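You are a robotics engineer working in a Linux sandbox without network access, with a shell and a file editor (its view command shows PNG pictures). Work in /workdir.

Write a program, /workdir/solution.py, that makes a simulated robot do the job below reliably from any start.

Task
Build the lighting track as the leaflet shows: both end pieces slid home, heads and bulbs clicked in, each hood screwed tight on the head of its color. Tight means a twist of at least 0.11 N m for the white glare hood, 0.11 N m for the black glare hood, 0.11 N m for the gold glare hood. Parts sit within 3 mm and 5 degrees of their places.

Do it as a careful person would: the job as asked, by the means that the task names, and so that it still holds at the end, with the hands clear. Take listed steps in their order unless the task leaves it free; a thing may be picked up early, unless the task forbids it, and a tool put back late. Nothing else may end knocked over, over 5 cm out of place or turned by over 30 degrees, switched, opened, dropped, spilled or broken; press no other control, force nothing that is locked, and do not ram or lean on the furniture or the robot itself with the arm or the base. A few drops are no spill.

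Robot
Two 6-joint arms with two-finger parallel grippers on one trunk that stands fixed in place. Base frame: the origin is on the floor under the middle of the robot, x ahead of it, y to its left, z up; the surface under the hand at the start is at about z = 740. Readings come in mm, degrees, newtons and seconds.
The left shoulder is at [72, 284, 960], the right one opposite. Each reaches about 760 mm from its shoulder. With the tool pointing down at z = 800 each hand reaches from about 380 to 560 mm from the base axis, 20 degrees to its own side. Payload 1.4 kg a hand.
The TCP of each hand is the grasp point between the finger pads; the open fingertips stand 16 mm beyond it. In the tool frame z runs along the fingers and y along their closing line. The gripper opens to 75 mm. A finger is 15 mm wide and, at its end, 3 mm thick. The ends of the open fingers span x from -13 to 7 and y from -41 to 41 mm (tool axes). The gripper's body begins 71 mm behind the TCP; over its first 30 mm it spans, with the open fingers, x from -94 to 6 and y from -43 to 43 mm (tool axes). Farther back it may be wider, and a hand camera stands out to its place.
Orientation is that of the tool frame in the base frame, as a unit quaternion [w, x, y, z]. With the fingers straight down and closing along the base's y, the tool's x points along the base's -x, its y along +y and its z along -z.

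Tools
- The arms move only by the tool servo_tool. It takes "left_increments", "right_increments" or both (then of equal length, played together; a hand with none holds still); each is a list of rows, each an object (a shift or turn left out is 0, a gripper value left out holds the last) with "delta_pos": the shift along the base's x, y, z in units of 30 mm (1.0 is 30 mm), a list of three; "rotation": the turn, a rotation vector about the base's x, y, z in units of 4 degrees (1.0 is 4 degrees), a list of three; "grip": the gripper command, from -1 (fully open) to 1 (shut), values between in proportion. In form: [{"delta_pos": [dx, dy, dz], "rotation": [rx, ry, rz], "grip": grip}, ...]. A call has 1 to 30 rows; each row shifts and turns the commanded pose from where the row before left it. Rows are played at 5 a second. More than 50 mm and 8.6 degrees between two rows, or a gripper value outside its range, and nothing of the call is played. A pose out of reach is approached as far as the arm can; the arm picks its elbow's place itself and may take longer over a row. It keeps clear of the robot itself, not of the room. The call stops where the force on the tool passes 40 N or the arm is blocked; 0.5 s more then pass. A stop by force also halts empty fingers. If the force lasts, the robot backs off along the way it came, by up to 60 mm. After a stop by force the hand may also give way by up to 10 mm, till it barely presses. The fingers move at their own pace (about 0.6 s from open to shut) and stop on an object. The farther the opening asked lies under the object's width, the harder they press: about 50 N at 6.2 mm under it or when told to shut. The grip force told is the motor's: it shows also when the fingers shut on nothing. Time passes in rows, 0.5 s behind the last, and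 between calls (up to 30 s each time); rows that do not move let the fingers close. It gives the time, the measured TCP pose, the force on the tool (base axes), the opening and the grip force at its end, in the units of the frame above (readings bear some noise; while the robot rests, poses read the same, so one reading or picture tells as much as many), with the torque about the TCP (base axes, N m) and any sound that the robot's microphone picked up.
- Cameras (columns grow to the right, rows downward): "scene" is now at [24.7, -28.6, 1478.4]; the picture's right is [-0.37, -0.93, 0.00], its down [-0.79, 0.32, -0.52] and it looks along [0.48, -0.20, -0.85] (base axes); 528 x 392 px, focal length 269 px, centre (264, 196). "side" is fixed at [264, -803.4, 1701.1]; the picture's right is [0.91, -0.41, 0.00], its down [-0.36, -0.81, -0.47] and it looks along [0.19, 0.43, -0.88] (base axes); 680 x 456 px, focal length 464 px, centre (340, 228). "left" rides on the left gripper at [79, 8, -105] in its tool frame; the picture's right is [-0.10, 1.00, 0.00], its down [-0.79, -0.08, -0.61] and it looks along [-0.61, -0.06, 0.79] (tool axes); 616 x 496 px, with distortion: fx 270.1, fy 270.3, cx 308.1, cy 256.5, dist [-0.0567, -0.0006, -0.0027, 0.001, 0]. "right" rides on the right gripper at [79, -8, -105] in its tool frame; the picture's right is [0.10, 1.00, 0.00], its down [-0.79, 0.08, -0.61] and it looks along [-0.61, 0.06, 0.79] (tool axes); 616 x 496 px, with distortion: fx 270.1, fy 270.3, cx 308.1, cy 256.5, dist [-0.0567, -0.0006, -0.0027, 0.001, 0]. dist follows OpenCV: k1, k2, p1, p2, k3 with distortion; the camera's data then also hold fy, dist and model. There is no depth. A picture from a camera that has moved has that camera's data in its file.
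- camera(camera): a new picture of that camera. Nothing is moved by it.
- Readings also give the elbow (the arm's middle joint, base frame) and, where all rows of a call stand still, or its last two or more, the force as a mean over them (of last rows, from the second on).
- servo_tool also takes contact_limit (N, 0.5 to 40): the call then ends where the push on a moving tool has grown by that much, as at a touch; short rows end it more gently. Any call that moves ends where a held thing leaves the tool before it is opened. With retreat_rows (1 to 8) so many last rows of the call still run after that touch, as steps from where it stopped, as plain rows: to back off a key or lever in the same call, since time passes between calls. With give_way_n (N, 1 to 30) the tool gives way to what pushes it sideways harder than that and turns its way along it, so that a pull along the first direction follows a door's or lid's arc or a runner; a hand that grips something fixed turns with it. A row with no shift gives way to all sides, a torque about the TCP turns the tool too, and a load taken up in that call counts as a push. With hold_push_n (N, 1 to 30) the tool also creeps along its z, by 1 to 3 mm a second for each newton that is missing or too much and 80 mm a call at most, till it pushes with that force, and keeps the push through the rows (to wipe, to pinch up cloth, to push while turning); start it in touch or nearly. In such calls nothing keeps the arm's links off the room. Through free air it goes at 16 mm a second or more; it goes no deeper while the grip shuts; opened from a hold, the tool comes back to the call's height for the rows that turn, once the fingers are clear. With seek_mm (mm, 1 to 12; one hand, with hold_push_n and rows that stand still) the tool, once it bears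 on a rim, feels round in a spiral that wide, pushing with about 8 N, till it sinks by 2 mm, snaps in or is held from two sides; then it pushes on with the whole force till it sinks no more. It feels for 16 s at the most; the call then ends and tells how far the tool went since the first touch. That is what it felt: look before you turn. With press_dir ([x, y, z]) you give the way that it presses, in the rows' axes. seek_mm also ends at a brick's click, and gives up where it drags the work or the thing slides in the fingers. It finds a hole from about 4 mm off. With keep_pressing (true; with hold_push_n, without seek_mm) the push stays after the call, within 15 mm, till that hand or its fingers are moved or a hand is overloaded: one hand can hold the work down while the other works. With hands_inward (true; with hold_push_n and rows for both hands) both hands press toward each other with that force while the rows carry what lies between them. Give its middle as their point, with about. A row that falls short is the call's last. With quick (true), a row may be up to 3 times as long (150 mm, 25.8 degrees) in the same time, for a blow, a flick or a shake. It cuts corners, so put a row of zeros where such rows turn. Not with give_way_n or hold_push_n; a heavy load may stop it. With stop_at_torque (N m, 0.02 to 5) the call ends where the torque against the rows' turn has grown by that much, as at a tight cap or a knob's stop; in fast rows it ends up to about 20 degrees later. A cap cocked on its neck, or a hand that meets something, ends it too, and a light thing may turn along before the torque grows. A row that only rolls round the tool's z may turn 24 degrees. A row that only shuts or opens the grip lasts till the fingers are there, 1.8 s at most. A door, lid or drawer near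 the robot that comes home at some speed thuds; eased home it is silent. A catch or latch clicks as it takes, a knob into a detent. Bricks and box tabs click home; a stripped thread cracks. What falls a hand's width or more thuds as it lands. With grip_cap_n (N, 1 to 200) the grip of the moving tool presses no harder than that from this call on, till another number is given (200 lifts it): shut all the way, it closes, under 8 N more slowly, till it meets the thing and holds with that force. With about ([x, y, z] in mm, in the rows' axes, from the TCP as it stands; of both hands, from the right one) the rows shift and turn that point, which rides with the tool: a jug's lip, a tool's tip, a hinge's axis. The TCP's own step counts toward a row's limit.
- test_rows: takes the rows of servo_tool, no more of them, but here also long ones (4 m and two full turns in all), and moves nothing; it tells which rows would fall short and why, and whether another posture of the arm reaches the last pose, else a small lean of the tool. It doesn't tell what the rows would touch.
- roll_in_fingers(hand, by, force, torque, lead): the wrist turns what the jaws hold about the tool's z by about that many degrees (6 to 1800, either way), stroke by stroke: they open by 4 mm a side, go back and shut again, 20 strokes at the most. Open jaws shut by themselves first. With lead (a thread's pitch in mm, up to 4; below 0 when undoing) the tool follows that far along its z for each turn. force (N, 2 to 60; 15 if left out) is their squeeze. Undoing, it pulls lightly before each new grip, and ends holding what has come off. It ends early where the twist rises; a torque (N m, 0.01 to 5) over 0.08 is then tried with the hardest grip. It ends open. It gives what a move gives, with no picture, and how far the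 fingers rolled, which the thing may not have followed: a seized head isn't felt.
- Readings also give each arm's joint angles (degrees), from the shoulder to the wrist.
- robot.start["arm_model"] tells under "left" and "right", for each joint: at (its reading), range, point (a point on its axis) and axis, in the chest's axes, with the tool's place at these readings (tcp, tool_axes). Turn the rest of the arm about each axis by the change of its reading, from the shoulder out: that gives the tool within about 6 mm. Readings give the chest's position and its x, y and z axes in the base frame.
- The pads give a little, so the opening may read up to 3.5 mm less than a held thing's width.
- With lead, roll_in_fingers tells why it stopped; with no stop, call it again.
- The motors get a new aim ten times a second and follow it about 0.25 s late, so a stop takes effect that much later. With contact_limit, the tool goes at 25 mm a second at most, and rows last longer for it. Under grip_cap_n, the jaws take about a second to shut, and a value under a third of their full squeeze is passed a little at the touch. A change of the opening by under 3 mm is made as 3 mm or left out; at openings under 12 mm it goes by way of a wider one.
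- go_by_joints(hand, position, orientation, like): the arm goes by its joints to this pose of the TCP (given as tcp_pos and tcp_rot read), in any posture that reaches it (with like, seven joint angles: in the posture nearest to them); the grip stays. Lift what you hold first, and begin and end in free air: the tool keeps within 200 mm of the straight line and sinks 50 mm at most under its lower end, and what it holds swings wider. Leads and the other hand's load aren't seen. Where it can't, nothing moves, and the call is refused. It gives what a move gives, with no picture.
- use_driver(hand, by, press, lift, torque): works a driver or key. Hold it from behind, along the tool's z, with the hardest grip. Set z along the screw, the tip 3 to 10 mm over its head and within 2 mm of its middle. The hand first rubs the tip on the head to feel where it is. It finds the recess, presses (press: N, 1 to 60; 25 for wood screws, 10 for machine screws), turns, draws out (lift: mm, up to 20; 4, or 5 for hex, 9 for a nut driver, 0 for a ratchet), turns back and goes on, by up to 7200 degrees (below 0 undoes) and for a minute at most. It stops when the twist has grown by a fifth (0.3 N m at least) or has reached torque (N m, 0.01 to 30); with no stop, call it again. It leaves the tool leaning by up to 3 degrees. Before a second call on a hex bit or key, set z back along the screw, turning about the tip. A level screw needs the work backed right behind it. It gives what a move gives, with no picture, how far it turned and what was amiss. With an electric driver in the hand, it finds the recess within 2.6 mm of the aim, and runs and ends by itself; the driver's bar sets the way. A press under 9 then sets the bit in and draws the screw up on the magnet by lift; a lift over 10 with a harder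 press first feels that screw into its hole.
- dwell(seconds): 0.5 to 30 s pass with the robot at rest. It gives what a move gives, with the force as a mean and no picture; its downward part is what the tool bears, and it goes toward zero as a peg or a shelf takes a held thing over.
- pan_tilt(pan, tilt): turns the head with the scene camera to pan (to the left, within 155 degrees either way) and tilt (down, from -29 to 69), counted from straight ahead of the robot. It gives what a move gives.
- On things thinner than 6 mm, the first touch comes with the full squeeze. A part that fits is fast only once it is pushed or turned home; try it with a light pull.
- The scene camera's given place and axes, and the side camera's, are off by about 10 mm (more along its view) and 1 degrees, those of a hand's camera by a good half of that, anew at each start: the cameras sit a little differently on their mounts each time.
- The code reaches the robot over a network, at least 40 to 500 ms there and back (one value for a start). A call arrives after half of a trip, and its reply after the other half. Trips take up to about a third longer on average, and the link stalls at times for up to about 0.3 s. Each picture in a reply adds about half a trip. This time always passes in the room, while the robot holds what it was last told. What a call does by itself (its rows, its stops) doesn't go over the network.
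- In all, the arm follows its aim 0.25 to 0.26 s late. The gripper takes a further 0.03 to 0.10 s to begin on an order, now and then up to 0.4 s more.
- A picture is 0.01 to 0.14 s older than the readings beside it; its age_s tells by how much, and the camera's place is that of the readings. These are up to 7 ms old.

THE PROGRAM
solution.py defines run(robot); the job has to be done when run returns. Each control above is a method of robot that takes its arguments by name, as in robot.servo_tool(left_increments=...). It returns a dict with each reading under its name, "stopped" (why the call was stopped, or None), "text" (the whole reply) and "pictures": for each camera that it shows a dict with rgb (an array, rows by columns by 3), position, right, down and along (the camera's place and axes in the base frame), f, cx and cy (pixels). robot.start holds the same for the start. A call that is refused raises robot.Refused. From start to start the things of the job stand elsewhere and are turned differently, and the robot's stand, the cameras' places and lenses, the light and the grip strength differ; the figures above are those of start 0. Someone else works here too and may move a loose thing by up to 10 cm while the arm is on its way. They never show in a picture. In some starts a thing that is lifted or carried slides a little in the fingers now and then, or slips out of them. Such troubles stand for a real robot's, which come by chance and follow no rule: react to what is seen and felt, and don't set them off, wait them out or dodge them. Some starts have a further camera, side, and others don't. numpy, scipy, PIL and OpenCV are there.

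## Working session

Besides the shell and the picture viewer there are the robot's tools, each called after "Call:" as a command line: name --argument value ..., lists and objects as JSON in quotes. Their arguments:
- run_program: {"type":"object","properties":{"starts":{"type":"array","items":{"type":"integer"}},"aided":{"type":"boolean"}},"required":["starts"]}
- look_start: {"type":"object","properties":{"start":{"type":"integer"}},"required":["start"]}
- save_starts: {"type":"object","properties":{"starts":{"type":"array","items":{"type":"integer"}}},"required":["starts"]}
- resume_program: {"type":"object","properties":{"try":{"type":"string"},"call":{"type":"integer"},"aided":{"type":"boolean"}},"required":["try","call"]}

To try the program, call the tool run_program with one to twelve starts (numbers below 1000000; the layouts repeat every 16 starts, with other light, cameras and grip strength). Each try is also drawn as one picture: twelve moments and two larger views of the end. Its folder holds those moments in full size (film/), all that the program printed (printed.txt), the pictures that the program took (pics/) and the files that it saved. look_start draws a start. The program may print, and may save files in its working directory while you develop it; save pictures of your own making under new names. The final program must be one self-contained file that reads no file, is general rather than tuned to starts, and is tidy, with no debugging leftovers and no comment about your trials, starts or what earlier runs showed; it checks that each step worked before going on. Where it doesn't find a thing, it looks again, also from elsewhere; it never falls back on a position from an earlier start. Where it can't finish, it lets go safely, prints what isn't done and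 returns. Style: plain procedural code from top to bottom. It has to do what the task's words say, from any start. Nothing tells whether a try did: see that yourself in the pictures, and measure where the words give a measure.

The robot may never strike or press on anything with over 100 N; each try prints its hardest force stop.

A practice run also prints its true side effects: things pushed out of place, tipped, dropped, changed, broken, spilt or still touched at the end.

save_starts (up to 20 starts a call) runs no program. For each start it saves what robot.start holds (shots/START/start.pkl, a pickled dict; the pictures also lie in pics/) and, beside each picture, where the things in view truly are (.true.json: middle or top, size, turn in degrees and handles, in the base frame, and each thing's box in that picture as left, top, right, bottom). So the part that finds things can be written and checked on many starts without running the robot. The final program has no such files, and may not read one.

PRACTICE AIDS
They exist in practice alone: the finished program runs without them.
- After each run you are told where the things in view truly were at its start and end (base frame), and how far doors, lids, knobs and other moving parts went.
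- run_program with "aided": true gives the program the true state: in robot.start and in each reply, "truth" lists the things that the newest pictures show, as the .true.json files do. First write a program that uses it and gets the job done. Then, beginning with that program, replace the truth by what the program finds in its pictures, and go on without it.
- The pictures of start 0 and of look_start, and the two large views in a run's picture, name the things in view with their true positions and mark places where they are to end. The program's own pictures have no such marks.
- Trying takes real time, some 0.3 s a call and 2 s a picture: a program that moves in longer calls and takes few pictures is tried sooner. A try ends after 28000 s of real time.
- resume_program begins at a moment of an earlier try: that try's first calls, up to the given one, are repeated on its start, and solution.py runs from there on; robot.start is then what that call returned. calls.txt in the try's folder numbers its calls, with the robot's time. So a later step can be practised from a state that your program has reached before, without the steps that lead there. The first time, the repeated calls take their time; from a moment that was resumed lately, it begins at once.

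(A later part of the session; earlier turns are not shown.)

```bash
cd /workdir; cat src/s05_motion.py
```

```text
# ---------------------------------------------------------------- clearance

OPEN = 75.0
FAR = 40.0   # clearances are not told apart beyond this
CHEST = model([box(-250, 175, -430, 430, TABLE, 868, 'black', step=200)])
HAND_POINTS = {}


def hand_points(hand, width):
    """Points on the fingers and balls round the rest of the hand: rows of x, y, z, radius in the tool frame."""
    key = (hand, round(width))
    if key not in HAND_POINTS:
        rows = []
        for z in (16, 8, 0, -10, -20, -32, -45, -58):
            back = np.interp(z, (-58, 13, 16), (-72, -6.5, -5))
            thick = np.interp(z, (-58, -13, 16), (27, 7.7, 2.6))
            for x in np.linspace(back, 6.6, int((6.6 - back) / 11) + 2):
                rows += [(x, s * (width / 2 + y), z, 0) for s in (1, -1) for y in (0, thick)]
        rows += [(x, s * (width / 2 + y), -58, 3) for x in (-81, -70) for s in (1, -1) for y in (3, 26)]
        rows += [(-97, s * (width / 2 + y), -55, 3) for s in (1, -1) for y in (14, 27)]
        half = max(36, width / 2 + 18)
        rows += [(x, y, -76, 11) for x in np.linspace(-85, -2, 6) for y in np.linspace(-half, half, 7)]
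        rows += [(-44, 0, z, 34) for z in (-105, -135, -165, -195)]
        rows += [(x, 4 * SIDE[hand], -114, 10) for x in (0, 15, 30, 45, 60)]
        HAND_POINTS[key] = np.array(rows)
    camera = apply(camera_mount(hand, ARM[hand]['errors']), np.stack(grid((-15, 0, 15), (-9, 0, 9), (-3, -19)), -1))
    return np.vstack([HAND_POINTS[key], np.pad(camera, ((0, 0), (0, 1)), constant_values=5)]).astype(np.float32)


def skin(shape):
    """Points all over a model, as rows of x, y, z, 0."""
    if 'skin' not in shape:
        rows = [shape['edges'][::3, :3]]
        a = np.arange(16) * np.pi / 8
        for r0, z0, r1, z1, _, _ in shape['cones']:
            rows += [np.c_[r * np.cos(a), r * np.sin(a), z + 0 * a] for r, z in np.linspace((r0, z0), (r1, z1), 4)[1:-1]]
        shape['skin'] = np.pad(np.vstack(rows), ((0, 0), (0, 1))).astype(np.float32)
    return shape['skin']


def room(poses, balls, obstacles, floor=TABLE):
    """For each pose, the least clearance of the balls that ride on it from the floor and from the obstacles."""
    points, radii = balls[:, :3], balls[:, 3]
    least = np.minimum((poses[:, 2, :3] @ points.T - radii).min(1) + poses[:, 2, 3] - floor, FAR)
    extent = (length(points) + radii).max()
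    for obstacle in obstacles:
        hull, local = obstacle['model']['hull'], inverse(obstacle['T']) @ poses
        middle, half = (hull.max(0) + hull.min(0)) / 2, (hull.max(0) - hull.min(0)) / 2
        near = np.nonzero((least > -15) & (length(np.maximum(abs(place(local) - middle) - half, 0)) < extent + FAR))[0]
        for first in range(0, len(near), 500):
            rows = near[first:first + 500]
            X = apply(local[rows], points)
            i, j = np.nonzero((abs(X - middle) - half).max(-1) - radii < least[rows, None])
            if len(i):
                np.minimum.at(least, rows[i], gap(obstacle['model'], X[i, j]) - radii[j])
    return least


def obstacles_for(hand, *left_out):
    return known_things(*left_out) + [dict(model=CHEST, T=arm_base(hand, ARM[hand]['errors']))]


def arm_room(hand, q):
    """For each row of joint angles, the clearance of the hand, its load and the wrist: from things, and from the cruising level."""
    arm = ARM[hand]
    balls, load = hand_points(hand, width_of(hand)), arm['load']
    if load:
        carried = skin(load['model']).copy()
        carried[:, :3] = apply(arm['hold'], carried[:, :3])
        balls = np.vstack([balls, carried])
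    bodies = [(true_tool(hand, q, arm['errors']), balls),
              (arm_base(hand, arm['errors']) @ arm_frames(hand, q)[3], np.array([[0, 0, 0, 45.0], [0, 0, -60, 40]]))]
    return np.min([[room(*body, obstacles_for(hand, load)), room(*body, [], CRUISE)] for body in bodies], 0).T


# ---------------------------------------------------------------- moving

ROBOT = {}
FRICTION = np.array([0.08, 0.22, 0.12, 0.5, 0.55, 0.45])   # how far each joint trails its aim
STIFFNESS = np.array([5.3, 5.3, 5.2, 0.215, 0.195, 0.17])   # N m for each degree that it is held behind its aim
MOST_LAG = 19.5       # a joint that is held farther behind counts as blocked
CRUISE = TABLE + 62   # journeys pass above every loose part
NO_FORCE = np.zeros(3)


class Setback(Exception):
    """A step did not work out and has to be planned anew."""


def command(name, **arguments):
    try:
        reply = getattr(ROBOT['robot'], name)(**arguments)
    except ROBOT['robot'].Refused as refusal:
        raise Setback(f'{name} was refused: {refusal}') from None
    if 'left_tcp_pos' in reply:
        ROBOT['reading'] = reply
    return reply


def joints_of(hand):
    """The joint angles, worked out from the tool's reading, which is the finer one."""
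    reading = ROBOT['reading']
    w, x, y, z = reading[hand + '_tcp_rot']
    told = np.delete(np.array(reading[hand + '_joint angles'], float), 2)
    q = nominal_joints(hand, pose(Rotation.from_quat([x, y, z, w]).as_matrix(), reading[hand + '_tcp_pos']))
    return q if abs(q - told).max() < 0.5 else told


def width_of(hand):
    return float(ROBOT['reading'][hand + '_width'])


def tool_of(hand):
    return true_tool(hand, joints_of(hand), ARM[hand]['errors'])


def joints_for(hand, T):
    return true_joints(hand, T, ARM[hand]['errors'])


def reachable(hand, T):
    """Joint angles within their limits that give the pose, or all but give it."""
    q = within_limits(joints_for(hand, T))
    if length(place(true_tool(hand, q, ARM[hand]['errors'])) - place(T)).max() > 8:
        raise Setback('a pose is out of reach')
    return q


def rows_for(poses):
    steps = between(poses[:-1], poses[1:])
    return [{'delta_pos': (s[:3] / 30).tolist(), 'rotation': (s[3:] / 4).tolist()} for s in steps]


def send(hand, aims, force, rest=1):
    """Takes the joints' aims through the given rows, which are meant to bring about the force. Gives the last reply."""
    arm = ARM[hand]
    arm['force'] = force
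    aims = np.vstack([joints_of(hand) + arm['lag'], within_limits(np.vstack([aims] + [aims[-1]] * rest))])
    rows = rows_for(nominal_tool(hand, aims))
    for first in range(0, len(rows), 30):
        reply = command('servo_tool', **{hand + '_increments': rows[first:first + 30]})
        arm['heard'] += str(reply.get('heard') or '')
        if reply['stopped']:
            break
    arm['lag'] = np.zeros(6) if reply['stopped'] else aims[-1] - joints_of(hand)
    check_load(hand)
    return reply


def check_load(hand):
    """Makes sure that the fingers still stand apart by what they took."""
    arm = ARM[hand]
    thing = arm['load']
    if thing and width_of(hand) < 0.6 * arm['span']:
        thing['T'] = tool_of(hand) @ arm['hold']
        arm.update(load=None, hold=None)
        lose(thing)
        raise Setback(f'the {thing["name"]} slipped out of the fingers')


def play(hand, path, rest=1):
    """Follows rows of joint angles through free air, aiming ahead by the joints' friction."""
    lag, aims = ARM[hand]['lag'], []
    for step, target in zip(np.diff(np.vstack([joints_of(hand), path]), axis=0), path):
        change = np.where(abs(step) > 0.004, np.sign(step) * FRICTION, np.clip(lag, -FRICTION, FRICTION)) - lag
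        lag = lag + np.sign(change) * np.minimum(abs(change), np.maximum(0.55 * FRICTION, 0.3 * abs(change)))
        aims.append(target + lag)
    reply = send(hand, aims, NO_FORCE, rest)
    ARM[hand]['lag'] = np.clip(ARM[hand]['lag'], -FRICTION, FRICTION)
    return reply


def paced(hand, waypoints, pace):
    """Rows along a line through joint waypoints, eased in and out, at up to pace mm a row."""
    dense = np.vstack([waypoints[:1]] + [np.linspace(a, b, 13)[1:] for a, b in zip(waypoints, waypoints[1:])])
    poses = nominal_tool(hand, dense)
    steps = between(poses[:-1], poses[1:])
    effort = np.r_[0, np.cumsum(np.maximum(length(steps[:, :3]), 5.6 * length(steps[:, 3:])) + 1e-9)]
    count = int(np.ceil(effort[-1] / pace)) + 3
    speeds = np.minimum(np.minimum(np.arange(count) + 1, np.arange(count, 0, -1) * 0.6), 2)
    speeds = speeds if speeds.max() / speeds.sum() * effort[-1] <= pace * 1.1 else np.ones(count)
    marks = np.cumsum(speeds) / speeds.sum() * effort[-1]
    return np.stack([np.interp(marks, effort, column) for column in dense.T], -1)


def line_to(hand, T):
    """Joint waypoints of the straight way from where the tool is to T."""
    start = tool_of(hand)
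    step = between(start, T)
    count = int(max(length(step[:3]) / 15, length(step[3:]) / 4)) + 2
    return np.vstack([joints_of(hand), reachable(hand, nudged(start, np.linspace(0, 1, count)[1:, None] * step))])


def move_straight(hand, T, pace):
    if play(hand, paced(hand, line_to(hand, T), pace))['stopped']:
        raise Setback('the hand has met something')


def settle(hand, T, tolerance=1.0):
    """Trims the tool onto T."""
    for _ in range(4):
        miss = between(tool_of(hand), T)
        if length(miss[:3]) < tolerance and length(miss[3:]) < 0.6 * tolerance:
            return
        force = ROBOT['reading'][hand + '_contact_force']
        if force[2] > 15 or length(force) > 24:
            raise Setback('the hand has met something')
        move_straight(hand, T, 5)


def pressing_aim(hand, T, force):
    """Joint aims beyond the pose T, at which the tool stands at T if it meets this force."""
    q = reachable(hand, T)
    torques = joint_torques(hand, q, force)
    torques /= max(abs(torques / STIFFNESS).max() / MOST_LAG, 1)
    return q + torques * (1 / STIFFNESS + SAG + ARM[hand]['errors'][12:18])


def bear(hand, T, force, rows=4):
    """Lets the tool bear on the work at T with this force (N), without its soft wrist turning aside."""
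    start, aim = joints_of(hand) + ARM[hand]['lag'], pressing_aim(hand, T, force)
    step = between(nominal_tool(hand, start), nominal_tool(hand, aim))
    rows = max(rows, int(length(step[:3]) / 20) + 1, int(length(step[3:]) / 4) + 1)
    return send(hand, np.linspace(start, aim, rows + 1)[1:], force)


def bear_along(hand, poses, force):
    """Like bear for a row of poses from the present one on, aiming ahead by the joints' friction."""
    aims = np.array([pressing_aim(hand, T, force) for T in poses])
    return send(hand, aims[1:] + FRICTION * np.clip(np.diff(aims, axis=0) / 0.3, -1, 1), force)


def hang_at(hand, T):
    """Lowers the tool to T from just above, over and over, until it comes out right. Gives the pose then aimed at."""
    aimed = shift(0, 0, -1.5) @ T
    for attempt in range(6):
        bear(hand, shift(0, 0, 7) @ aimed, NO_FORCE)
        bear(hand, aimed, NO_FORCE)
        miss = between(T, tool_of(hand))
        note('hang', miss)
        if attempt == 5 or length(miss[:2]) < 0.5 + 0.1 * attempt and abs(miss[2]) < 1.2 and length(miss[3:]) < 1:
            return aimed
        aimed = nudged(aimed, -0.65 * np.clip(miss, -2.5, 2.5))


def loaded_tool(hand):
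    """The tool's pose, allowing for how the joints give under what it bears on."""
    arm, q = ARM[hand], joints_of(hand)
    most = 1.5 * abs(joint_torques(hand, q, arm['force'])) + 2
    torques = np.clip(STIFFNESS * (arm['lag'] - np.clip(arm['lag'], -FRICTION, FRICTION)), -most, most)
    return true_tool(hand, q - (SAG + arm['errors'][12:18]) * torques, arm['errors'])


def route(hand, goal):
    """Joint waypoints to the goal that keep the hand and its load clear, or None."""
    start = joints_of(hand)
    ends = arm_room(hand, np.array([start, goal])) - [2, 5]

    def spare(waypoints, slope, enough):
        dense = np.vstack([np.linspace(a, b, int(abs(b - a).max() / 2.5) + 2) for a, b in zip(waypoints, waypoints[1:])])
        tips = place(nominal_tool(hand, dense))
        wanted = np.minimum(ends[0] + slope * length(tips - tips[0])[:, None], ends[1] + slope * length(tips - tips[-1])[:, None])
        return (arm_room(hand, dense) - np.minimum(wanted, enough)).min()

    def raised(q, height):
        T = true_tool(hand, q, ARM[hand]['errors'])
        inward = unit((shoulder(hand) - place(T)) * [1, 1, 0])
        options = joints_for(hand, offset(np.array([0, 0, height]) + np.arange(0, 1.6, 0.3)[:, None] * height * inward) @ T)
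        return within_limits(options[np.argmax(np.minimum(joint_margin(options), 3))], 3)

    tries = [[start, goal]]
    for height in (30, 60, 100, 150):
        first, middle, last = (raised(q, height) for q in (start, (start + goal) / 2, goal))
        tries += [[start, *vias, goal] for vias in ([middle], [first], [last], [first, last], [first, middle, last])]
    for height in (40, 90) * 20:
        via = raised(within_limits((start + goal) / 2 + RANDOM.normal(0, 18, 6), 8), 100)
        tries.append([start, raised(start, height), via, raised(goal, height), goal])
    for slope, enough in ((0.15, 22), (0.03, 22), (0, 22), (0, (8, -25))):
        for waypoints in map(np.array, tries):
            if spare(waypoints, slope, enough) >= 0:
                return waypoints
    return None


def travel(hand, goal):
    """Takes the hand to the joint angles by a clear way, with the other hand parked."""
    other = HANDS[hand == 'left']
    if not ARM[other]['parked'] and not ARM[hand].get('parking'):
        park(other)
    ARM[hand]['parked'] = False
    for _ in range(3):
        waypoints = route(hand, goal)
        if waypoints is None:
            raise Setback('no clear way')
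        reply = play(hand, paced(hand, waypoints, 30 if ARM[hand]['load'] else 40), rest=2)
        if ARM[hand]['load'] and reply['stopped']:
            raise Setback(f'stopped on the way: {reply["stopped"]}')
        if abs(joints_of(hand) - goal).max() < 2.5:
            return
    raise Setback('the arm does not get there')


def park(hand):
    """Swings the arm out to its own side, clear of the other arm and of the head camera's sight."""
    ARM[hand]['parking'] = True
    try:
        travel(hand, nominal_joints(hand, shift(150, 580 * SIDE[hand], 1010) @ rz(72 * SIDE[hand]) @ DOWN))
    finally:
        ARM[hand]['parking'] = False
    ARM[hand]['parked'] = True


def set_grip(hand, width):
    grip = float(np.clip(1 - 2 * width / OPEN, -1, 1))
    command('servo_tool', **{hand + '_increments': [{'grip': grip}]})


def look(hand):
    view = make_view(command('camera', camera=hand)['pictures'][hand], hand)
    view.update(q=joints_of(hand), width=width_of(hand))
    pose_view(view)
    sort_tones(view)
    return view


def look_from_head(pan=0):
    command('pan_tilt', pan=pan, tilt=55)
    view = make_view(command('camera', camera='scene')['pictures']['scene'], 'scene')
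    covered = np.zeros(view['inside'].shape, np.uint8)
    paint(covered, view, CHEST, np.eye(4), {'black': 1})
    view['clear'] = view['inside'] & (covered == 0)
    sort_tones(view)
    return view
```

```bash
cd /workdir; cat src/s08_planning.py
```

```text
# ---------------------------------------------------------------- planning
# A grasp is a tool pose in a thing's frame. A stance is a tool pose in the work frame.

PAD = 9.5        # the middle of the fingers' contact lies this far beyond the TCP
HOVER = 55.0     # the tool comes in from this far off
TOUCH = 5.0      # and from this high onto a part that it is to drag
REGRASP = 5.0    # the cost of setting a part down on its way
ASKEW = 7.0      # the cost of a grasp that serves only to fetch a part from an awkward place
ENTRY = {'feed': 22.0, 'cap': 22.0, 'head': 20.0, 'bulb': 42.0, 'hood': 35.0}   # so far from home a part is lined up
RIM = {'feed': 14.0, 'cap': 14.0, 'head': 10.5, 'bulb': 15.0, 'hood': 26.7}     # so far from home it begins to enter
PUSH = {'feed': 16.0, 'cap': 16.0, 'head': 22.0, 'bulb': 16.0, 'hood': 6.0}     # the force that takes it home


def opening_for(width):
    return min(OPEN, width + 17)


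def grasp_sites(kind):
    """Where a part can be pinched: a frame that closes along its y, the width, a cost, and whether it can be fitted so."""
    if kind == 'head':
        return ([(shift(0, 0, 20) @ rz(a), 58, 0, True) for a in range(0, 180, 30)]
                + [(shift(0, 0, z) @ rz(a), 58, 1, False) for a in range(15, 180, 15) for z in (13, 30)]
                + [(shift(0, y, -24) @ rz(90), 62, 1.5, False) for y in (-8, 0, 8)]
                + [(shift(x, 0, -24), 32, 2, False) for x in (-15, 0, 15)]
                + [(shift(x, y, -29) @ rx(a), 31, ASKEW - 1, False) for x, y, a in zip(*grid((-22, -16, 16, 22), (-5, 0, 5), (-90, 90)))]
                + [(shift(0, 0, 22) @ rz(a) @ rx(slant), 58, ASKEW + abs(slant) / 9, False) for a in range(0, 180, 15) for slant in (-18, -9, 9, 18)])
    if kind == 'bulb':
        return [(shift(0, 0, 18.5), 50, 0, True)] + [(shift(0, 0, 19) @ rx(slant), 50, ASKEW, False) for slant in (-9, 9)]
    if kind == 'hood':
        return ([(shift(0, 0, 6), 58, 0, True), (shift(0, 0, 16), 58, 1, False)]
                + [(shift(0, 0, 17) @ rx(slant), 58, ASKEW, False) for slant in (-9, 9)])
    middle = -9 if kind == 'feed' else 9
    sites = [(shift(middle, 0, 0) @ rz(a), 36, 0, True) for a in (0, 180)]
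    sites += [(shift(middle, 0, z) @ rz(a + skew), 36, 2 + abs(skew) / 6, False) for a in (0, 180) for z in (0, 6) for skew in (-24, -12, 0, 12, 24)]
    sites += [(shift(middle + x, 0, 9 - abs(slant) / 3) @ rz(a + skew) @ rx(slant), 36, ASKEW + abs(skew) / 6, False)
              for x, a, skew, slant in zip(*grid((-4, 3), (0, 180), (-24, -12, 0, 12, 24), (-12, -6, 0, 6, 12))) if abs(skew * slant) < 150]
    if kind == 'feed':
        return sites + [(shift(-8, 0, 9) @ rz(a + skew), 56, ASKEW + abs(skew) / 4, False) for a in (90, 270) for skew in (-24, -12, 0, 12, 24)]
    return sites + [(rz(a + skew), 38, 2 + abs(skew) / 6, False) for a in (90, 270) for skew in (-12, 0, 12)]


def grasps(thing):
    """The ways to hold a part, and the turns that leave the part alike."""
    shape, kind = thing['model'], thing['kind']
    if 'grasps' not in shape:
        rows, itself = [], [dict(model=shape, T=np.eye(4))]
        for site, width, cost, final in grasp_sites(kind):
            tools = site @ ry(np.arange(-175, 181, 10 if kind == 'head' else 5)) @ DOWN @ shift(0, 0, -PAD)
            snug = kind == 'head' and cost < ASKEW
            for opening, spare in ((width + 1, 0), (opening_for(width), 2)) if snug else ((width + 14, 0),):
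                tools = tools[room(tools, hand_points('left', opening), itself, -1e3) > spare]
            rows += [(T, width, cost, final) for T in tools]
        shape['grasps'] = dict(zip(('poses', 'widths', 'costs', 'final'), map(np.array, zip(*rows))))
        shape['grasps']['alike'] = alike_turns(kind)
    return shape['grasps']


def hover(tools):
    """The poses from which the tool comes in: up and back, in the plane between the fingers."""
    way, across = UP - tools[..., :3, 2], tools[..., :3, 1]
    return offset(HOVER * unit(way - across[..., 2:] * across)) @ tools


def stance_costs(hand, tools, opening, obstacles, way=(), need=1.5):
    """How awkward each stance is, with the hover over it and the given shifts from it; inf where it can't be taken."""
    lean = angle_between(tools[:, :3, 2], np.negative(UP))
    costs = np.where(lean < 71 - 2 * need, (lean / 45) ** 2, np.inf)
    stages = [lambda T: T, hover] + [lambda T, step=step: offset(step) @ T for step in way]
    margin, spare, leeway = np.full(len(tools), 14.0), np.full(len(tools), 10.0), 2.4 + 0.4 * need
    for stage in stages:
        i = np.nonzero((margin > leeway) & (costs < np.inf))[0]
        margin[i] = np.minimum(margin[i], joint_margin(joints_for(hand, stage(tools[i]))))
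    for stage in stages + [lambda T: (T + hover(T)) / 2]:
        i = np.nonzero((margin > leeway) & (spare > need) & (costs < np.inf))[0]
        spare[i] = np.minimum(spare[i], room(stage(tools[i]), hand_points(hand, opening), obstacles))
    return np.where((margin > leeway) & (spare > need), costs + ((14 - margin) / 6) ** 2 + ((10 - spare) / 5) ** 2, np.inf)


def grasp_costs(hand, thing, poses, obstacles, among=True, way=(), need=1.5):
    """Stance costs for the part at each pose, by pose, turn that leaves it alike, and grasp."""
    table = grasps(thing)
    costs = np.full((len(poses), len(table['alike']), len(table['poses'])), np.inf)
    for width in set(table['widths']):
        some = (table['widths'] == width) & among
        tools = poses[:, None, None] @ table['alike'][:, None] @ table['poses'][some]
        costs[:, :, some] = stance_costs(hand, tools.reshape(-1, 4, 4), opening_for(width), obstacles, way, need).reshape(tools.shape[:3])
    return costs


def home_of(thing):
    """The pose in which the part belongs."""
    return home_of(thing['base']) @ thing['seat'] if 'base' in thing else thing['T']


def forward(thing):
    """The direction in which a part goes home."""
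    return home_of(thing)[:3, :3] @ {'feed': (1, 0, 0), 'cap': (-1, 0, 0)}.get(thing['kind'], (0, 0, -1))


def way_in(thing):
    """Shifts from the part's home: to where it is lined up, and to over that."""
    entry = -ENTRY[thing['kind']] * forward(thing)
    return [entry + [0, 0, z] for z in ((5, 40) if thing['kind'] in END_PIECES else (0, 18))]


def nearest_home(thing):
    """Of the poses in which the part belongs, the one that is turned most like the part."""
    homes = home_of(thing) @ alike_turns(thing['kind'], 1)
    return homes[length(between(homes, thing['T'])[:, 3:]).argmin()]


def short_of_home(thing):
    """How far the part has to go on the last, guided stretch of its way home; inf if it is not on that stretch."""
    miss, back = between(nearest_home(thing), thing['T']), -forward(thing)
    short, slack = miss[:3] @ back, 3 if thing['kind'] == 'hood' else 1
    in_line = length(miss[:3] - short * back) < 3.5 * slack and length(miss[3:]) < 7 * slack
    return short if in_line and -4 * slack < short < RIM[thing['kind']] - 2 else np.inf


def entered(thing):
    return short_of_home(thing) < np.inf


def caught(thing):
    """Whether the part must not be lifted any more: an end piece in the track, or a hood on its thread."""
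    return thing['kind'] in (*END_PIECES, 'hood') and short_of_home(thing) < 13


def fitting_costs(hand, thing, tools):
    """How ill each stance suits pushing the part home: the wrist may give way, or a head hide its own tongue from the camera."""
    q = joints_for(hand, tools)
    lag = joint_torques(hand, q, PUSH[thing['kind']] * forward(thing)) / STIFFNESS
    costs = (np.maximum(abs(lag).max(-1) - 13, 0) / 3.5) ** 2 + (np.maximum(-joint_margin(q + lag), 0) / 4) ** 2
    sight = place(home_of(thing)) - place(tools @ camera_mount(hand, ARM[hand]['errors']))
    return costs + (thing['kind'] == 'head') * np.clip((48 - angle_between(sight, forward(thing))) / 2, 0, 14)


def home_costs(hand, thing, obstacles):
    """The cost of fitting the part with each grasp, by turn that leaves it alike and grasp."""
    table, home = grasps(thing), home_of(thing)
    costs = grasp_costs(hand, thing, home[None], obstacles, table['final'], way_in(thing))[0]
    possible = costs < np.inf
    if possible.any():
        costs[possible] += fitting_costs(hand, thing, (home @ table['alike'][:, None] @ table['poses'])[possible])
    if thing['kind'] in END_PIECES:
        costs[:, room(home @ table['poses'], hand_points(hand, 31), [THINGS['track']]) < 1.5] = np.inf
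    return with_strokes(costs) if thing['kind'] == 'hood' else costs


def with_strokes(costs):
    """The costs of stances round a hood, allowing for the room that the hand needs to turn it."""
    onward = np.array([np.roll(costs, k, 0) for k in range(9)])
    return onward[:4].max(0) + 0.4 * np.cumsum(onward == np.inf, 0).astype(bool).sum(0)


def free_places(thing, rests):
    """Poses on open stretches of the table in which the part could be set down."""
    cells = table_cells()
    cells = cells[(table_margin(cells) > 70) & (cells[:, 0] > 235)]
    spare = np.min([gap(t['model'], apply(inverse(t['T']), cells)) - 35 * (t['kind'] in ('track', 'leaflet'))
                    for t in known_things(thing)], 0)
    reach = np.sort([length((cells - shoulder(hand))[:, :2]) for hand in HANDS], 0)
    worth = np.minimum(spare, 110) - 0.3 * abs(reach[0] - 370) - 0.1 * np.minimum(reach[1], 600)
    spots = []
    for i in np.argsort(-worth):
        if spare[i] > thing['model']['radius'] + 15 and reach[0, i] < 560 and all(length(cells[i] - s) > 85 for s in spots):
            spots.append(cells[i])
    turns = np.concatenate([rz(np.arange(0, 360, 360 if thing['kind'] in ROUND and abs(rest[2, 2]) > 0.99 else 30)) @ rest for rest in rests])
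    return (offset(np.array(spots[:18]).reshape(-1, 3) * [1, 1, 0])[:, None] @ resting(thing, turns)).reshape(-1, 4, 4)


def plan(thing, ignored=(), aside=False, need=1.5):
    """The first leg of the part's way home, or with aside to any free place: hand, grasp, pose to set it down in.

    The last is None where the leg ends at the part's home. Gives None if there is no way.
    """
    table = grasps(thing)
    obstacles = {hand: obstacles_for(hand, thing, *ignored) for hand in HANDS}
    taking = np.array([grasp_costs(h, thing, thing['T'][None], obstacles[h], need=need)[0] for h in HANDS])
    taking = taking + table['costs'] + thing['shunned']
    fitting = np.array([home_costs(h, thing, obstacles[h]).min(0) for h in HANDS]) + (np.inf if aside else 0)
    if taking.min() == np.inf or (fitting.min() == np.inf and not aside):
        return None
    to_go, setting = fitting, None
    for rests, enough in ((1, REGRASP + 2), (STEADY_RESTS[thing['kind']], 1e3)):
        if (taking.min(1) + to_go).min() < enough or caught(thing):
            break
        places = free_places(thing, RESTS[thing['kind']][:rests])
        if not len(places):
            break
        first = np.minimum(taking.min(1), 1e6)
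        among = (first <= np.sort(first.ravel())[:12].max()) & (first < 1e6) | (table['final'] | (rests > 1) & (table['costs'] < ASKEW)) & (not aside)
        there = np.array([grasp_costs(h, thing, places, obstacles[h], some).min(1) for h, some in zip(HANDS, among)]) + table['costs']
        stale = sum(8 * (length(between(T, places) / [30, 30, 30, 25, 25, 25]) < 1) for T in thing['lain']) + np.zeros(len(places))
        for _ in range(4):
            onward = np.zeros(len(places)) if aside else (there + to_go[:, None]).min((0, 2))
            setting = there + (onward + stale)[:, None] + REGRASP
            to_go = np.minimum(fitting, setting.min(1))
    total = taking + to_go[:, None]
    if total.min() == np.inf:
        return None
    h, k, g = np.unravel_index(total.argmin(), total.shape)
    rest = None if fitting[h, g] <= to_go[h, g] else places[setting[h, :, g].argmin()]
    return dict(hand=HANDS[h], grasp=table['alike'][k] @ table['poses'][g], width=table['widths'][g],
                opening=opening_for(table['widths'][g]), rest=rest, cost=total.min())


def drag_steps(hand, thing, ignored):
    """Shifts along the table that are free for a part, those first that leave it easiest to take; with their costs."""
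    bearing, far = grid(np.arange(0, 360, 15), (20, 35, 55, 80, 110))
    steps = apply(rz(bearing), [1, 0, 0]) * far[:, None]
    ways = offset(np.multiply.outer(np.linspace(0.2, 1, 8), steps)) @ thing['T']
    spare = room(ways.reshape(-1, 4, 4), skin(thing['model']), known_things(thing, *ignored), 0).reshape(8, -1).min(0)
    farther = length(place(ways[-1]) - shoulder(hand)) - length(place(thing['T']) - shoulder(hand))
    free = np.nonzero((spare > 5) & (table_margin(place(ways[-1])) > 50) & (farther < 5))[0]
    if not len(free):
        return []
    ends = np.concatenate([nudged(ways[-1, free], [0, 0, 0, 0, 0, yaw]) for yaw in (-10, 0, 10)])
    table = grasps(thing)
    taking = grasp_costs(hand, thing, ends, obstacles_for(hand, *loose_parts()), table['costs'] < ASKEW) + table['costs']
    costs = np.minimum(taking.min((1, 2)), 20).reshape(3, -1).mean(0) + farther[free] / 10 + far[free] / 25
    return [(steps[free[i]], costs[i]) for i in np.argsort(costs)]


def drag_stances(hand, thing):
    """Many poses of the tool with its shut fingertips just over the flat top of an end piece, or of a lying head's adapter."""
    lean, swing, roll = RANDOM.uniform((10, -35, -120), (68, 35, 120), (3000, 3)).T
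    outward = place(thing['T']) - shoulder(hand)
    tools = rz(np.degrees(np.arctan2(outward[1], outward[0])) + swing) @ ry(-lean) @ rz(roll) @ DOWN
    tips = apply(tools, np.stack(grid((-5, 6.6), (-2.6, 2.6), 16), -1))
    corners = apply(thing['T'], thing['model']['solids'][thing['kind'] == 'head']['hull'])
    top = corners[np.argsort(corners[:, 2])[4:]].mean(0)
    tools = offset(top + [0, 0, TOUCH] - tips[np.arange(len(tips)), tips[..., 2].argmin(1)]) @ tools
    return tools[room(tools, hand_points(hand, 0), [thing]) > TOUCH - 2]


def plan_drag(thing, ignored=()):
    """A leg that draws a part over the table to where it is easier to take, or None."""
    hand = min(HANDS, key=lambda h: length(place(thing['T']) - shoulder(h)))
    tools, legs = drag_stances(hand, thing), []
    for step, cost in drag_steps(hand, thing, ignored)[:10] if len(tools) else []:
        way = [share * step - [0, 0, TOUCH] for share in (0, 0.5, 1)] + [step + [0, 0, 25]]
        costs = stance_costs(hand, tools, 0, obstacles_for(hand, thing, *ignored), way) + cost
        if costs.min() < np.inf:
            legs.append(dict(hand=hand, grasp=inverse(thing['T']) @ tools[costs.argmin()], opening=0, step=step, cost=costs.min()))
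    return min(legs, key=cost_of, default=None)


def in_the_way(thing):
    """A loose part that lies where this one has to go in."""
    track = np.array([offset(step * f) @ home_of(thing) for step in way_in(thing) for f in (0, 0.5, 1)])
    return next((t for t in loose_parts(thing) if room(track, skin(thing['model']), [t], 0).min() < 5), None)


def loose_parts(*left_out):
    return [t for t in known_things(*left_out) if t['kind'] in ENTRY and not t['fitted']]


def neighbours(thing, *poses):
    """The loose parts that lie nearest to the given poses of a part."""
    return sorted(loose_parts(thing), key=lambda t: min(length(place(t['T']) - place(T)) for T in poses))[:4]


def hardship(part):
    """The cost of taking a loose part once the parts before it stand on the track."""
    earlier = [{**THINGS[name], 'T': home_of(THINGS[name])} for name in STEPS[:STEPS.index(part['name'])]]
    costs = [grasp_costs(hand, part, part['T'][None], obstacles_for(hand, *loose_parts()) + earlier) for hand in HANDS]
    return (np.array(costs) + grasps(part)['costs']).min()


def cost_of(leg):
    return leg['cost'] if leg else np.inf


def making_room(thing, suspects, need=1.5, bar=np.inf):
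    """One of the suspects, or a part that shuts one in, with a leg that takes it aside for less than the bar; or None."""
    for suspect in sorted(suspects, key=lambda t: t['cleared']):
        for part in [suspect] + [t for t in neighbours(suspect, suspect['T'])[:2] if t is not thing]:
            leg = plan(part, aside=True, need=need)
            if cost_of(leg) < bar and (part is suspect or cost_of(plan(suspect, [part], aside=True, need=need)) < bar):
                part['cleared'] += 1
                return part, leg
    return None


def dragging(part):
    """The part with a leg that drags it, or a neighbour with a leg that makes room for that; or None."""
    if part['kind'] in ROUND:
        return None
    part['cleared'] += 1
    leg = plan_drag(part)
    return (part, leg) if leg else making_room(part, [t for t in neighbours(part, part['T']) if plan_drag(part, [t])], bar=3 * ASKEW)


def fetching(thing):
    """A part with a leg that gets it out of an awkward place in good time, before heads stand in the way; or None."""
    for part in loose_parts(thing) if thing['kind'] == 'head' else []:
        if part['cleared'] < 4 and hardship(part) > ASKEW + 3:
            choice = making_room(thing, [part]) or dragging(part) or making_room(thing, [part], need=-1.5)
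            if choice:
                return choice
    if thing['cleared'] < 4 and not entered(thing) and hardship(thing) > (ASKEW + 3 if thing['kind'] in END_PIECES else 3 * ASKEW):
        return dragging(thing)
    return None


def carrying(thing, need):
    """The part with the first leg of its way home, or a neighbour with a leg that makes room for that; or None."""
    blocker = in_the_way(thing)
    if blocker:
        return making_room(thing, [blocker], need)
    leg = plan(thing, need=need)
    if cost_of(leg) < 2 * ASKEW:
        return thing, leg
    near, bar = neighbours(thing, thing['T'], home_of(thing)), cost_of(leg) - 4
    suspects = [t for t in near if (t['cleared'] < 2 or not leg) and cost_of(plan(thing, [t], need=need)) < bar]
    if not suspects and not leg and plan(thing, near, need=need):
        suspects = near
    return making_room(thing, suspects, need, bar) or leg and (thing, leg)


def next_leg(thing):
    """The part to move next, so that this one gets home, and its leg."""
    choice = fetching(thing) or carrying(thing, 1.5) or carrying(thing, -1.5)
    if not choice:
        raise Setback(f'no way to take the {thing["name"]} to its place')
    return choice
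```

```bash
cd /workdir; cat src/s09_handling.py src/s11_job.py
```

```text
# ---------------------------------------------------------------- handling

def lose(thing):
    thing.update(last=place(thing['T']), T=None, fitted=False)


def close_fit(view, thing, T, stiffness, others, reach=14):
    """Fits one thing to a close view, from about the pose T."""
    maps = loose_evidence(view, others)
    starts = [T, match(view, maps, thing['model'], T[None], reach, detail=70)[0][0]]
    fit = max((fit_edges(view, thing['model'], start, T, stiffness, others, (7, 5, 4, 3, 2)) for start in starts), key=lambda f: f['support'])
    total, telling, _ = agreement(view, maps, thing['model'], fit['T'])
    fit['purity'] = total / max(telling, 50)
    return fit


def inspect(hand, thing):
    """Looks at a lying part from close by and corrects its pose."""
    view, T, others = look(hand), thing['T'], known_things(thing)
    flat = np.allclose(levelled(thing, shift(0, 0, 1) @ T), T, atol=0.2)
    stiffness = spring(4, 4, 0.5, 0.1, 0.1, 5) if flat else spring(4, 4, 2, 3, 3, 4)
    fit = close_fit(view, thing, T, stiffness, others)
    if flat and thing['kind'] in END_PIECES and abs(T[2, 2]) > 0.9:   # these look much the same upside down
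        turned_over = close_fit(view, thing, fit['T'] @ rx(180), stiffness, others)
        fit = max(fit, turned_over, key=lambda f: f['support'] + 0.06 * f['T'][2, 2])
    if fit['support'] < 0.6 and not entered(thing):
        starts = nudged(T, RANDOM.normal(0, 8, (16, 6)) * [0, 0, 0, 1, 1, 1])
        wider = max((close_fit(view, thing, start, spring(6, 6, 4, 8, 8, 8), others, 24) for start in starts), key=lambda f: f['support'])
        if wider['support'] > max(fit['support'] + 0.12, 0.6):
            fit = {**wider, 'T': levelled(thing, wider['T'])}
    note('inspect', thing['name'], fit['support'], fit['purity'], between(T, fit['T']))
    if fit['support'] < (0.4 if fit['purity'] > 0.4 or entered(thing) else 0.6):
        lose(thing)
        raise Setback(f'the {thing["name"]} is not where it was')
    return fit['T']


def squared(hand, hold):
    """The hold nearest to the given one that the pads allow."""
    kind, middle = ARM[hand]['load']['kind'], ARM[hand]['pinch']
    yaw = np.degrees(np.arctan2(-hold[1, 0], hold[1, 1]))
    flat_sided = kind in END_PIECES or kind == 'head' and middle[2] < -14
    endwise = kind == 'head' and abs(hold[1, 2]) > 0.8
    pinch = offset(middle) @ (rx(90 * np.sign(hold[1, 2])) if endwise else rz(90 * round(yaw / 90) if flat_sided else yaw))
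    frame = hold @ pinch
    return offset(place(frame) * [1, 0, 1]) @ ry(np.degrees(np.arctan2(frame[0, 2], frame[2, 2]))) @ inverse(pinch)


def measure_hold(hand, view):
    """Measures how the part sits between the fingers, where it may have slid, pivoted or spun. Gives the fit's support."""
    arm = ARM[hand]
    thing, tool, hold = arm['load'], view['tool'], squared(hand, arm['hold'])
    axes = np.kron(np.eye(2), tool[:3, :3])
    stiffness = axes @ spring(3, 0.5, 3, 0.4, 5, 0.4) @ axes.T
    thing['T'] = tool @ hold
    covers = [dict(model=gripper_model(view['width']), T=tool)] + [thing['base']] * bool(entered(thing))
    bare = {**view, 'clear': view['inside']}

    def best_fits(holds, reaches):
        starts = [tool @ squared(hand, start) for start in holds]
        fits = [fit_edges(bare, thing['model'], T, T, stiffness, covers, reaches) for T in starts]
        changes = between(tool @ hold, np.array([fit['T'] for fit in fits]))
        marks = [fit['closeness'] for fit in fits] - 0.003 * length(changes[:, :3]) - 0.003 * length(changes[:, 3:])
        return [fits[i] for i in np.argsort(-marks)[:3]]

    def best_slide(x, z, pivot):
        rough = best_fits(shift(x, 0, PAD + z) @ ry(pivot) @ shift(0, 0, -PAD) @ hold, (8, 5, 3))
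        spins = rz(np.arange(-12, 13, 3) if thing['kind'] == 'head' else [0])
        return best_fits(np.concatenate([inverse(tool) @ fit['T'] @ spins for fit in rough]), (4, 3, 2.5, 2, 2))[0]

    fit = best_slide(*grid((0, -5, 5), (0, -4, 4, 9), (0, -8, 8, -16, 16, -25, 25)))
    if fit['support'] < 0.55:
        wider = best_slide(*grid(np.arange(-18, 19, 6), np.arange(-6, 25, 6), np.arange(-40, 41, 10)))
        fit = wider if wider['support'] > fit['support'] + 0.15 else fit
    if thing['kind'] in END_PIECES:   # they are too small to show a slight pivot
        kept = fit_edges(bare, thing['model'], tool @ hold, tool @ hold, spring(3, 3, 3, 0.1, 0.1, 0.1), covers)
        fit = kept if kept['closeness'] > fit['closeness'] - 0.08 else fit
    thing['T'], arm['hold'] = fit['T'], inverse(tool) @ fit['T']
    return fit['support']


def reach_for(thing, leg):
    """Brings the fingers to a part, looking at it twice on the way."""
    hand = leg['hand']
    set_grip(hand, leg['opening'])
    travel(hand, joints_for(hand, hover(thing['T'] @ leg['grasp'])))
    for short in (0.45, 0):
        thing['T'] = inspect(hand, thing)
        tool = thing['T'] @ leg['grasp']
        if not entered(thing) and stance_costs(hand, tool[None], leg['opening'], obstacles_for(hand, thing), need=-3)[0] == np.inf:
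            raise Setback(f'the {thing["name"]} cannot be taken as planned')
        move_straight(hand, nudged(tool, short * between(tool, hover(tool))), 9)
    settle(hand, tool, 1.5)
    if length(place(tool_of(hand)) - place(tool)) > 2.5:
        hang_at(hand, tool)
    note('reach', between(tool, tool_of(hand)))
    if length(place(tool_of(hand)) - place(tool)) > 4:
        raise Setback(f'the fingers do not get to the {thing["name"]}')


def drag(thing, leg):
    """Draws a part over the table by bearing on it with the shut fingertips."""
    reach_for(thing, leg)
    hand, step = leg['hand'], leg['step']
    start = shift(0, 0, -TOUCH - 1) @ thing['T'] @ leg['grasp']
    bear(hand, start, [0, 0, -4])
    bear_along(hand, offset(np.linspace(0, 1, int(length(step) / 3))[:, None] * step) @ start, [0, 0, -4] + 2 * unit(step))
    note('drag', step, place(loaded_tool(hand)) - place(start))
    thing.update(T=offset((place(loaded_tool(hand)) - place(start)) * [1, 1, 0]) @ thing['T'], shunned=0.0)
    relax(hand)
    back_off(hand)
    thing['T'] = levelled(thing, inspect(hand, thing))


def take_hold(thing, leg):
    """Closes the fingers on a part."""
    reach_for(thing, leg)
    hand = leg['hand']
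    hold = inverse(tool_of(hand)) @ thing['T']
    set_grip(hand, 0)
    if not -7 < width_of(hand) - leg['width'] < 4:
        set_grip(hand, leg['opening'])
        back_off(hand)
        raise Setback(f'the fingers missed the {thing["name"]}')
    ARM[hand].update(load=thing, pinch=apply(leg['grasp'], [0, 0, PAD]), span=width_of(hand))
    ARM[hand]['hold'] = squared(hand, hold)


def back_off(hand):
    """Draws the hand straight away from the work, as far as the arm allows."""
    tool = tool_of(hand)
    for share in (1, 0.6, 0.3):
        for step in (place(hover(tool)) - place(tool), -HOVER * tool[:3, 2], [0, 0, HOVER]):
            T = offset(share * np.array(step)) @ tool
            if joint_margin(joints_for(hand, T)) > 1.5:
                return move_straight(hand, T, 10)


def check_hold(hand):
    """Looks at the held part to see how it sits in the fingers. Gives the view."""
    view = look(hand)
    support = measure_hold(hand, view)
    note('hold', support)
    if support < 0.4:
        raise Setback(f'the {ARM[hand]["load"]["name"]} sits badly in the fingers')
    return view


def local_shift(view, thing):
    """How far off a part's place appears in a close view, going by what carries it; as a pose to put before its home."""
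    origin = place(home_of(thing))
    carriers = [t for t in known_things(thing) if t['kind'] == 'track' or t['fitted'] and length((place(t['T']) - origin)[:2]) < 15]
    seen = [visible_edges(view, t['model'], t['T'], known_things(t)) for t in carriers]
    points, normals = (np.vstack([edges[key] for edges in seen]) for key in ('X', 'normal'))
    near, stiffness, fits = length(points - origin) < 170, spring(2.5, 2.5, 2, 0.3, 0.3, 0.3), []
    for step in np.stack(grid(*[(0, -2.5, 2.5)] * 3, 0, 0, 0), -1):
        for reach in (5, 3, 2, 2):
            X = apply(nudged(offset(origin), step), points[near] - origin)
            pixels, depth = project(view, X)
            H, b, hits = edge_equations(view, dict(X=X, pixels=pixels, depth=depth, normal=normals[near]), reach, origin)
            step = step + np.linalg.solve(H + stiffness, b - stiffness @ step)
        fits.append((hits[2] - 0.3 * step[:3] @ step[:3], step))
    return nudged(offset(origin), max(fits, key=lambda fit: fit[0])[1]) @ offset(-origin)


def aim(hand, home):
    """Looks at the held part and its place together. Gives the tool's pose that puts the part home."""
    return local_shift(check_hold(hand), ARM[hand]['load']) @ home @ inverse(ARM[hand]['hold'])


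def line_up(hand, thing):
    """Brings the held part before its place. Gives its home pose and the tool's pose that puts it there."""
    way, homes = way_in(thing), home_of(thing) @ grasps(thing)['alike']
    tools = homes @ inverse(ARM[hand]['hold'])
    costs = stance_costs(hand, tools, opening_for(width_of(hand)), obstacles_for(hand, thing), way, need=-1)
    costs += fitting_costs(hand, thing, tools)
    costs = with_strokes(costs) if thing['kind'] == 'hood' else costs
    if costs.min() == np.inf:
        raise Setback(f'the {thing["name"]} cannot be fitted as it is held')
    home = homes[costs.argmin()]
    travel(hand, joints_for(hand, offset(way[1]) @ home @ inverse(ARM[hand]['hold'])))
    tool = aim(hand, home)
    for _ in range(4):
        move_straight(hand, offset(way[0]) @ tool, 8)
        settle(hand, offset(way[0]) @ tool)
        tool = aim(hand, home)
        miss = between(offset(way[0]) @ tool, tool_of(hand))
        if length(miss[:3]) < 2 and length(miss[3:]) < 1.5:
            break
    return home, tool


def let_go(hand):
    """Opens the fingers and backs the hand off."""
    arm = ARM[hand]
    if arm['load']:
        arm['load']['T'] = tool_of(hand) @ arm['hold']
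    arm.update(load=None, hold=None)
    set_grip(hand, opening_for(width_of(hand)))
    back_off(hand)


def put_down(hand, planned=None):
    """Sets the held part down in the planned pose or, failing that, on any free place."""
    thing = ARM[hand]['load']
    rests = free_places(thing, RESTS[thing['kind']][:STEADY_RESTS[thing['kind']]])
    rests = (np.concatenate([rests] if planned is None else [planned[None], rests])[:, None] @ grasps(thing)['alike']).reshape(-1, 4, 4)
    tools = rests @ inverse(ARM[hand]['hold'])
    costs = stance_costs(hand, tools, opening_for(width_of(hand)), obstacles_for(hand, thing), need=-1)
    costs += length(place(tools) - place(tool_of(hand))) / 300
    if planned is not None:
        costs += 10 * (length(place(rests) - place(planned)) > 1) + angle_between(rests[:, :3, 2], planned[:3, 2]) / 20
    if costs.min() == np.inf:
        raise Setback(f'there is no place for the {thing["name"]}')
    rest = rests[costs.argmin()]
    travel(hand, joints_for(hand, hover(rest @ inverse(ARM[hand]['hold']))))
    measure_hold(hand, look(hand))
    tool = rest @ inverse(ARM[hand]['hold'])
    move_straight(hand, shift(0, 0, 6) @ tool, 12)
    move_straight(hand, tool, 3)
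    let_go(hand)
    thing.update(T=levelled(thing, thing['T']), shunned=0.0, lain=thing['lain'] + [rest])
    thing['T'] = levelled(thing, inspect(hand, thing))


# ---------------------------------------------------------------- the job

def survey(robot):
    """Calibrates both arms and finds every thing on the table."""
    begin(robot)
    views = [view for hand in HANDS for view in calibrate(hand)]
    find_leaflet(views)
    search(views)
    bulbs = [t for t in THINGS.values() if t['kind'] == 'bulb' and t['T'] is not None]
    for bulb, T in zip(bulbs, sorted((t['T'] for t in bulbs), key=lambda T: -T[1, 3])):
        bulb['T'] = T


def shun(thing, leg):
    """Makes grasps like the one that has just failed less welcome."""
    table = grasps(thing)
    alike = length(between(leg['grasp'], table['alike'][:, None] @ table['poses'])[..., 3:]) < 25
    thing['shunned'] = thing['shunned'] + 3 * alike * (np.array(HANDS) == leg['hand'])[:, None, None]


def free_hands():
    """Gets the hands empty and away from the work, after a step that went wrong."""
    for hand in HANDS:
        thing = ARM[hand]['load']
        if thing:
            thing['T'] = tool_of(hand) @ ARM[hand]['hold']
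        if thing and not caught(thing):
            relax(hand)
            back_off(hand)
            measure_hold(hand, look(hand))
            put_down(hand)
        elif thing or arm_room(hand, joints_of(hand)[None])[0, 0] < 15:
            relax(hand)
            let_go(hand)


def find_again(thing):
    """Looks for a part that has got lost: first at its place, if it was near that, and then all over the table."""
    if 'last' in thing and length((thing['last'] - place(home_of(thing)))[:2]) < 40:
        for view in look_further(place(home_of(thing))[None], np.ones(1), 0):
            thing['T'] = home_of(thing)
            sits_home(view, thing, 0.6)
    if thing['T'] is None:
        search([])
    if thing['T'] is None:
        raise Setback(f'the {thing["name"]} is not to be seen')


def advance(thing):
    """Does the next thing that brings the part nearer to being fitted."""
    free_hands()
    if thing['T'] is None:
        find_again(thing)
    part, leg = next_leg(thing)
    note('leg', part['name'], leg['hand'], leg['cost'], 'drag' if 'step' in leg else leg['rest'] is not None, leg['opening'], angle_between((part['T'] @ leg['grasp'])[:3, 2], [0, 0, -1]))
    if 'step' in leg:
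        return drag(part, leg)
    try:
        take_hold(part, leg)
        if leg['rest'] is None:
            fit(leg['hand'], part)
        else:
            back_off(leg['hand'])
            check_hold(leg['hand'])
            put_down(leg['hand'], leg['rest'])
    except Setback:
        shun(part, leg)
        raise


def install(thing):
    for _ in range(16):
        try:
            advance(thing)
        except Setback as setback:
            print(f'Trying again: {setback}.')
        if thing['fitted']:
            return
    raise Setback(f'the {thing["name"]} could not be fitted')


def clear_hands():
    for step in [free_hands] + [lambda hand=hand: park(hand) for hand in HANDS]:
        try:
            step()
        except Setback as setback:
            print(f'While clearing the hands: {setback}.')


def run(robot):
    try:
        survey(robot)
        for name in STEPS:
            install(THINGS[name])
    except Setback as setback:
        print(f'Giving up: {setback}.')
    clear_hands()
    undone = [name for name in STEPS if not THINGS[name]['fitted']]
    print('Not done: ' + ', '.join(undone) + '.' if undone else 'The lighting track is built.')
```

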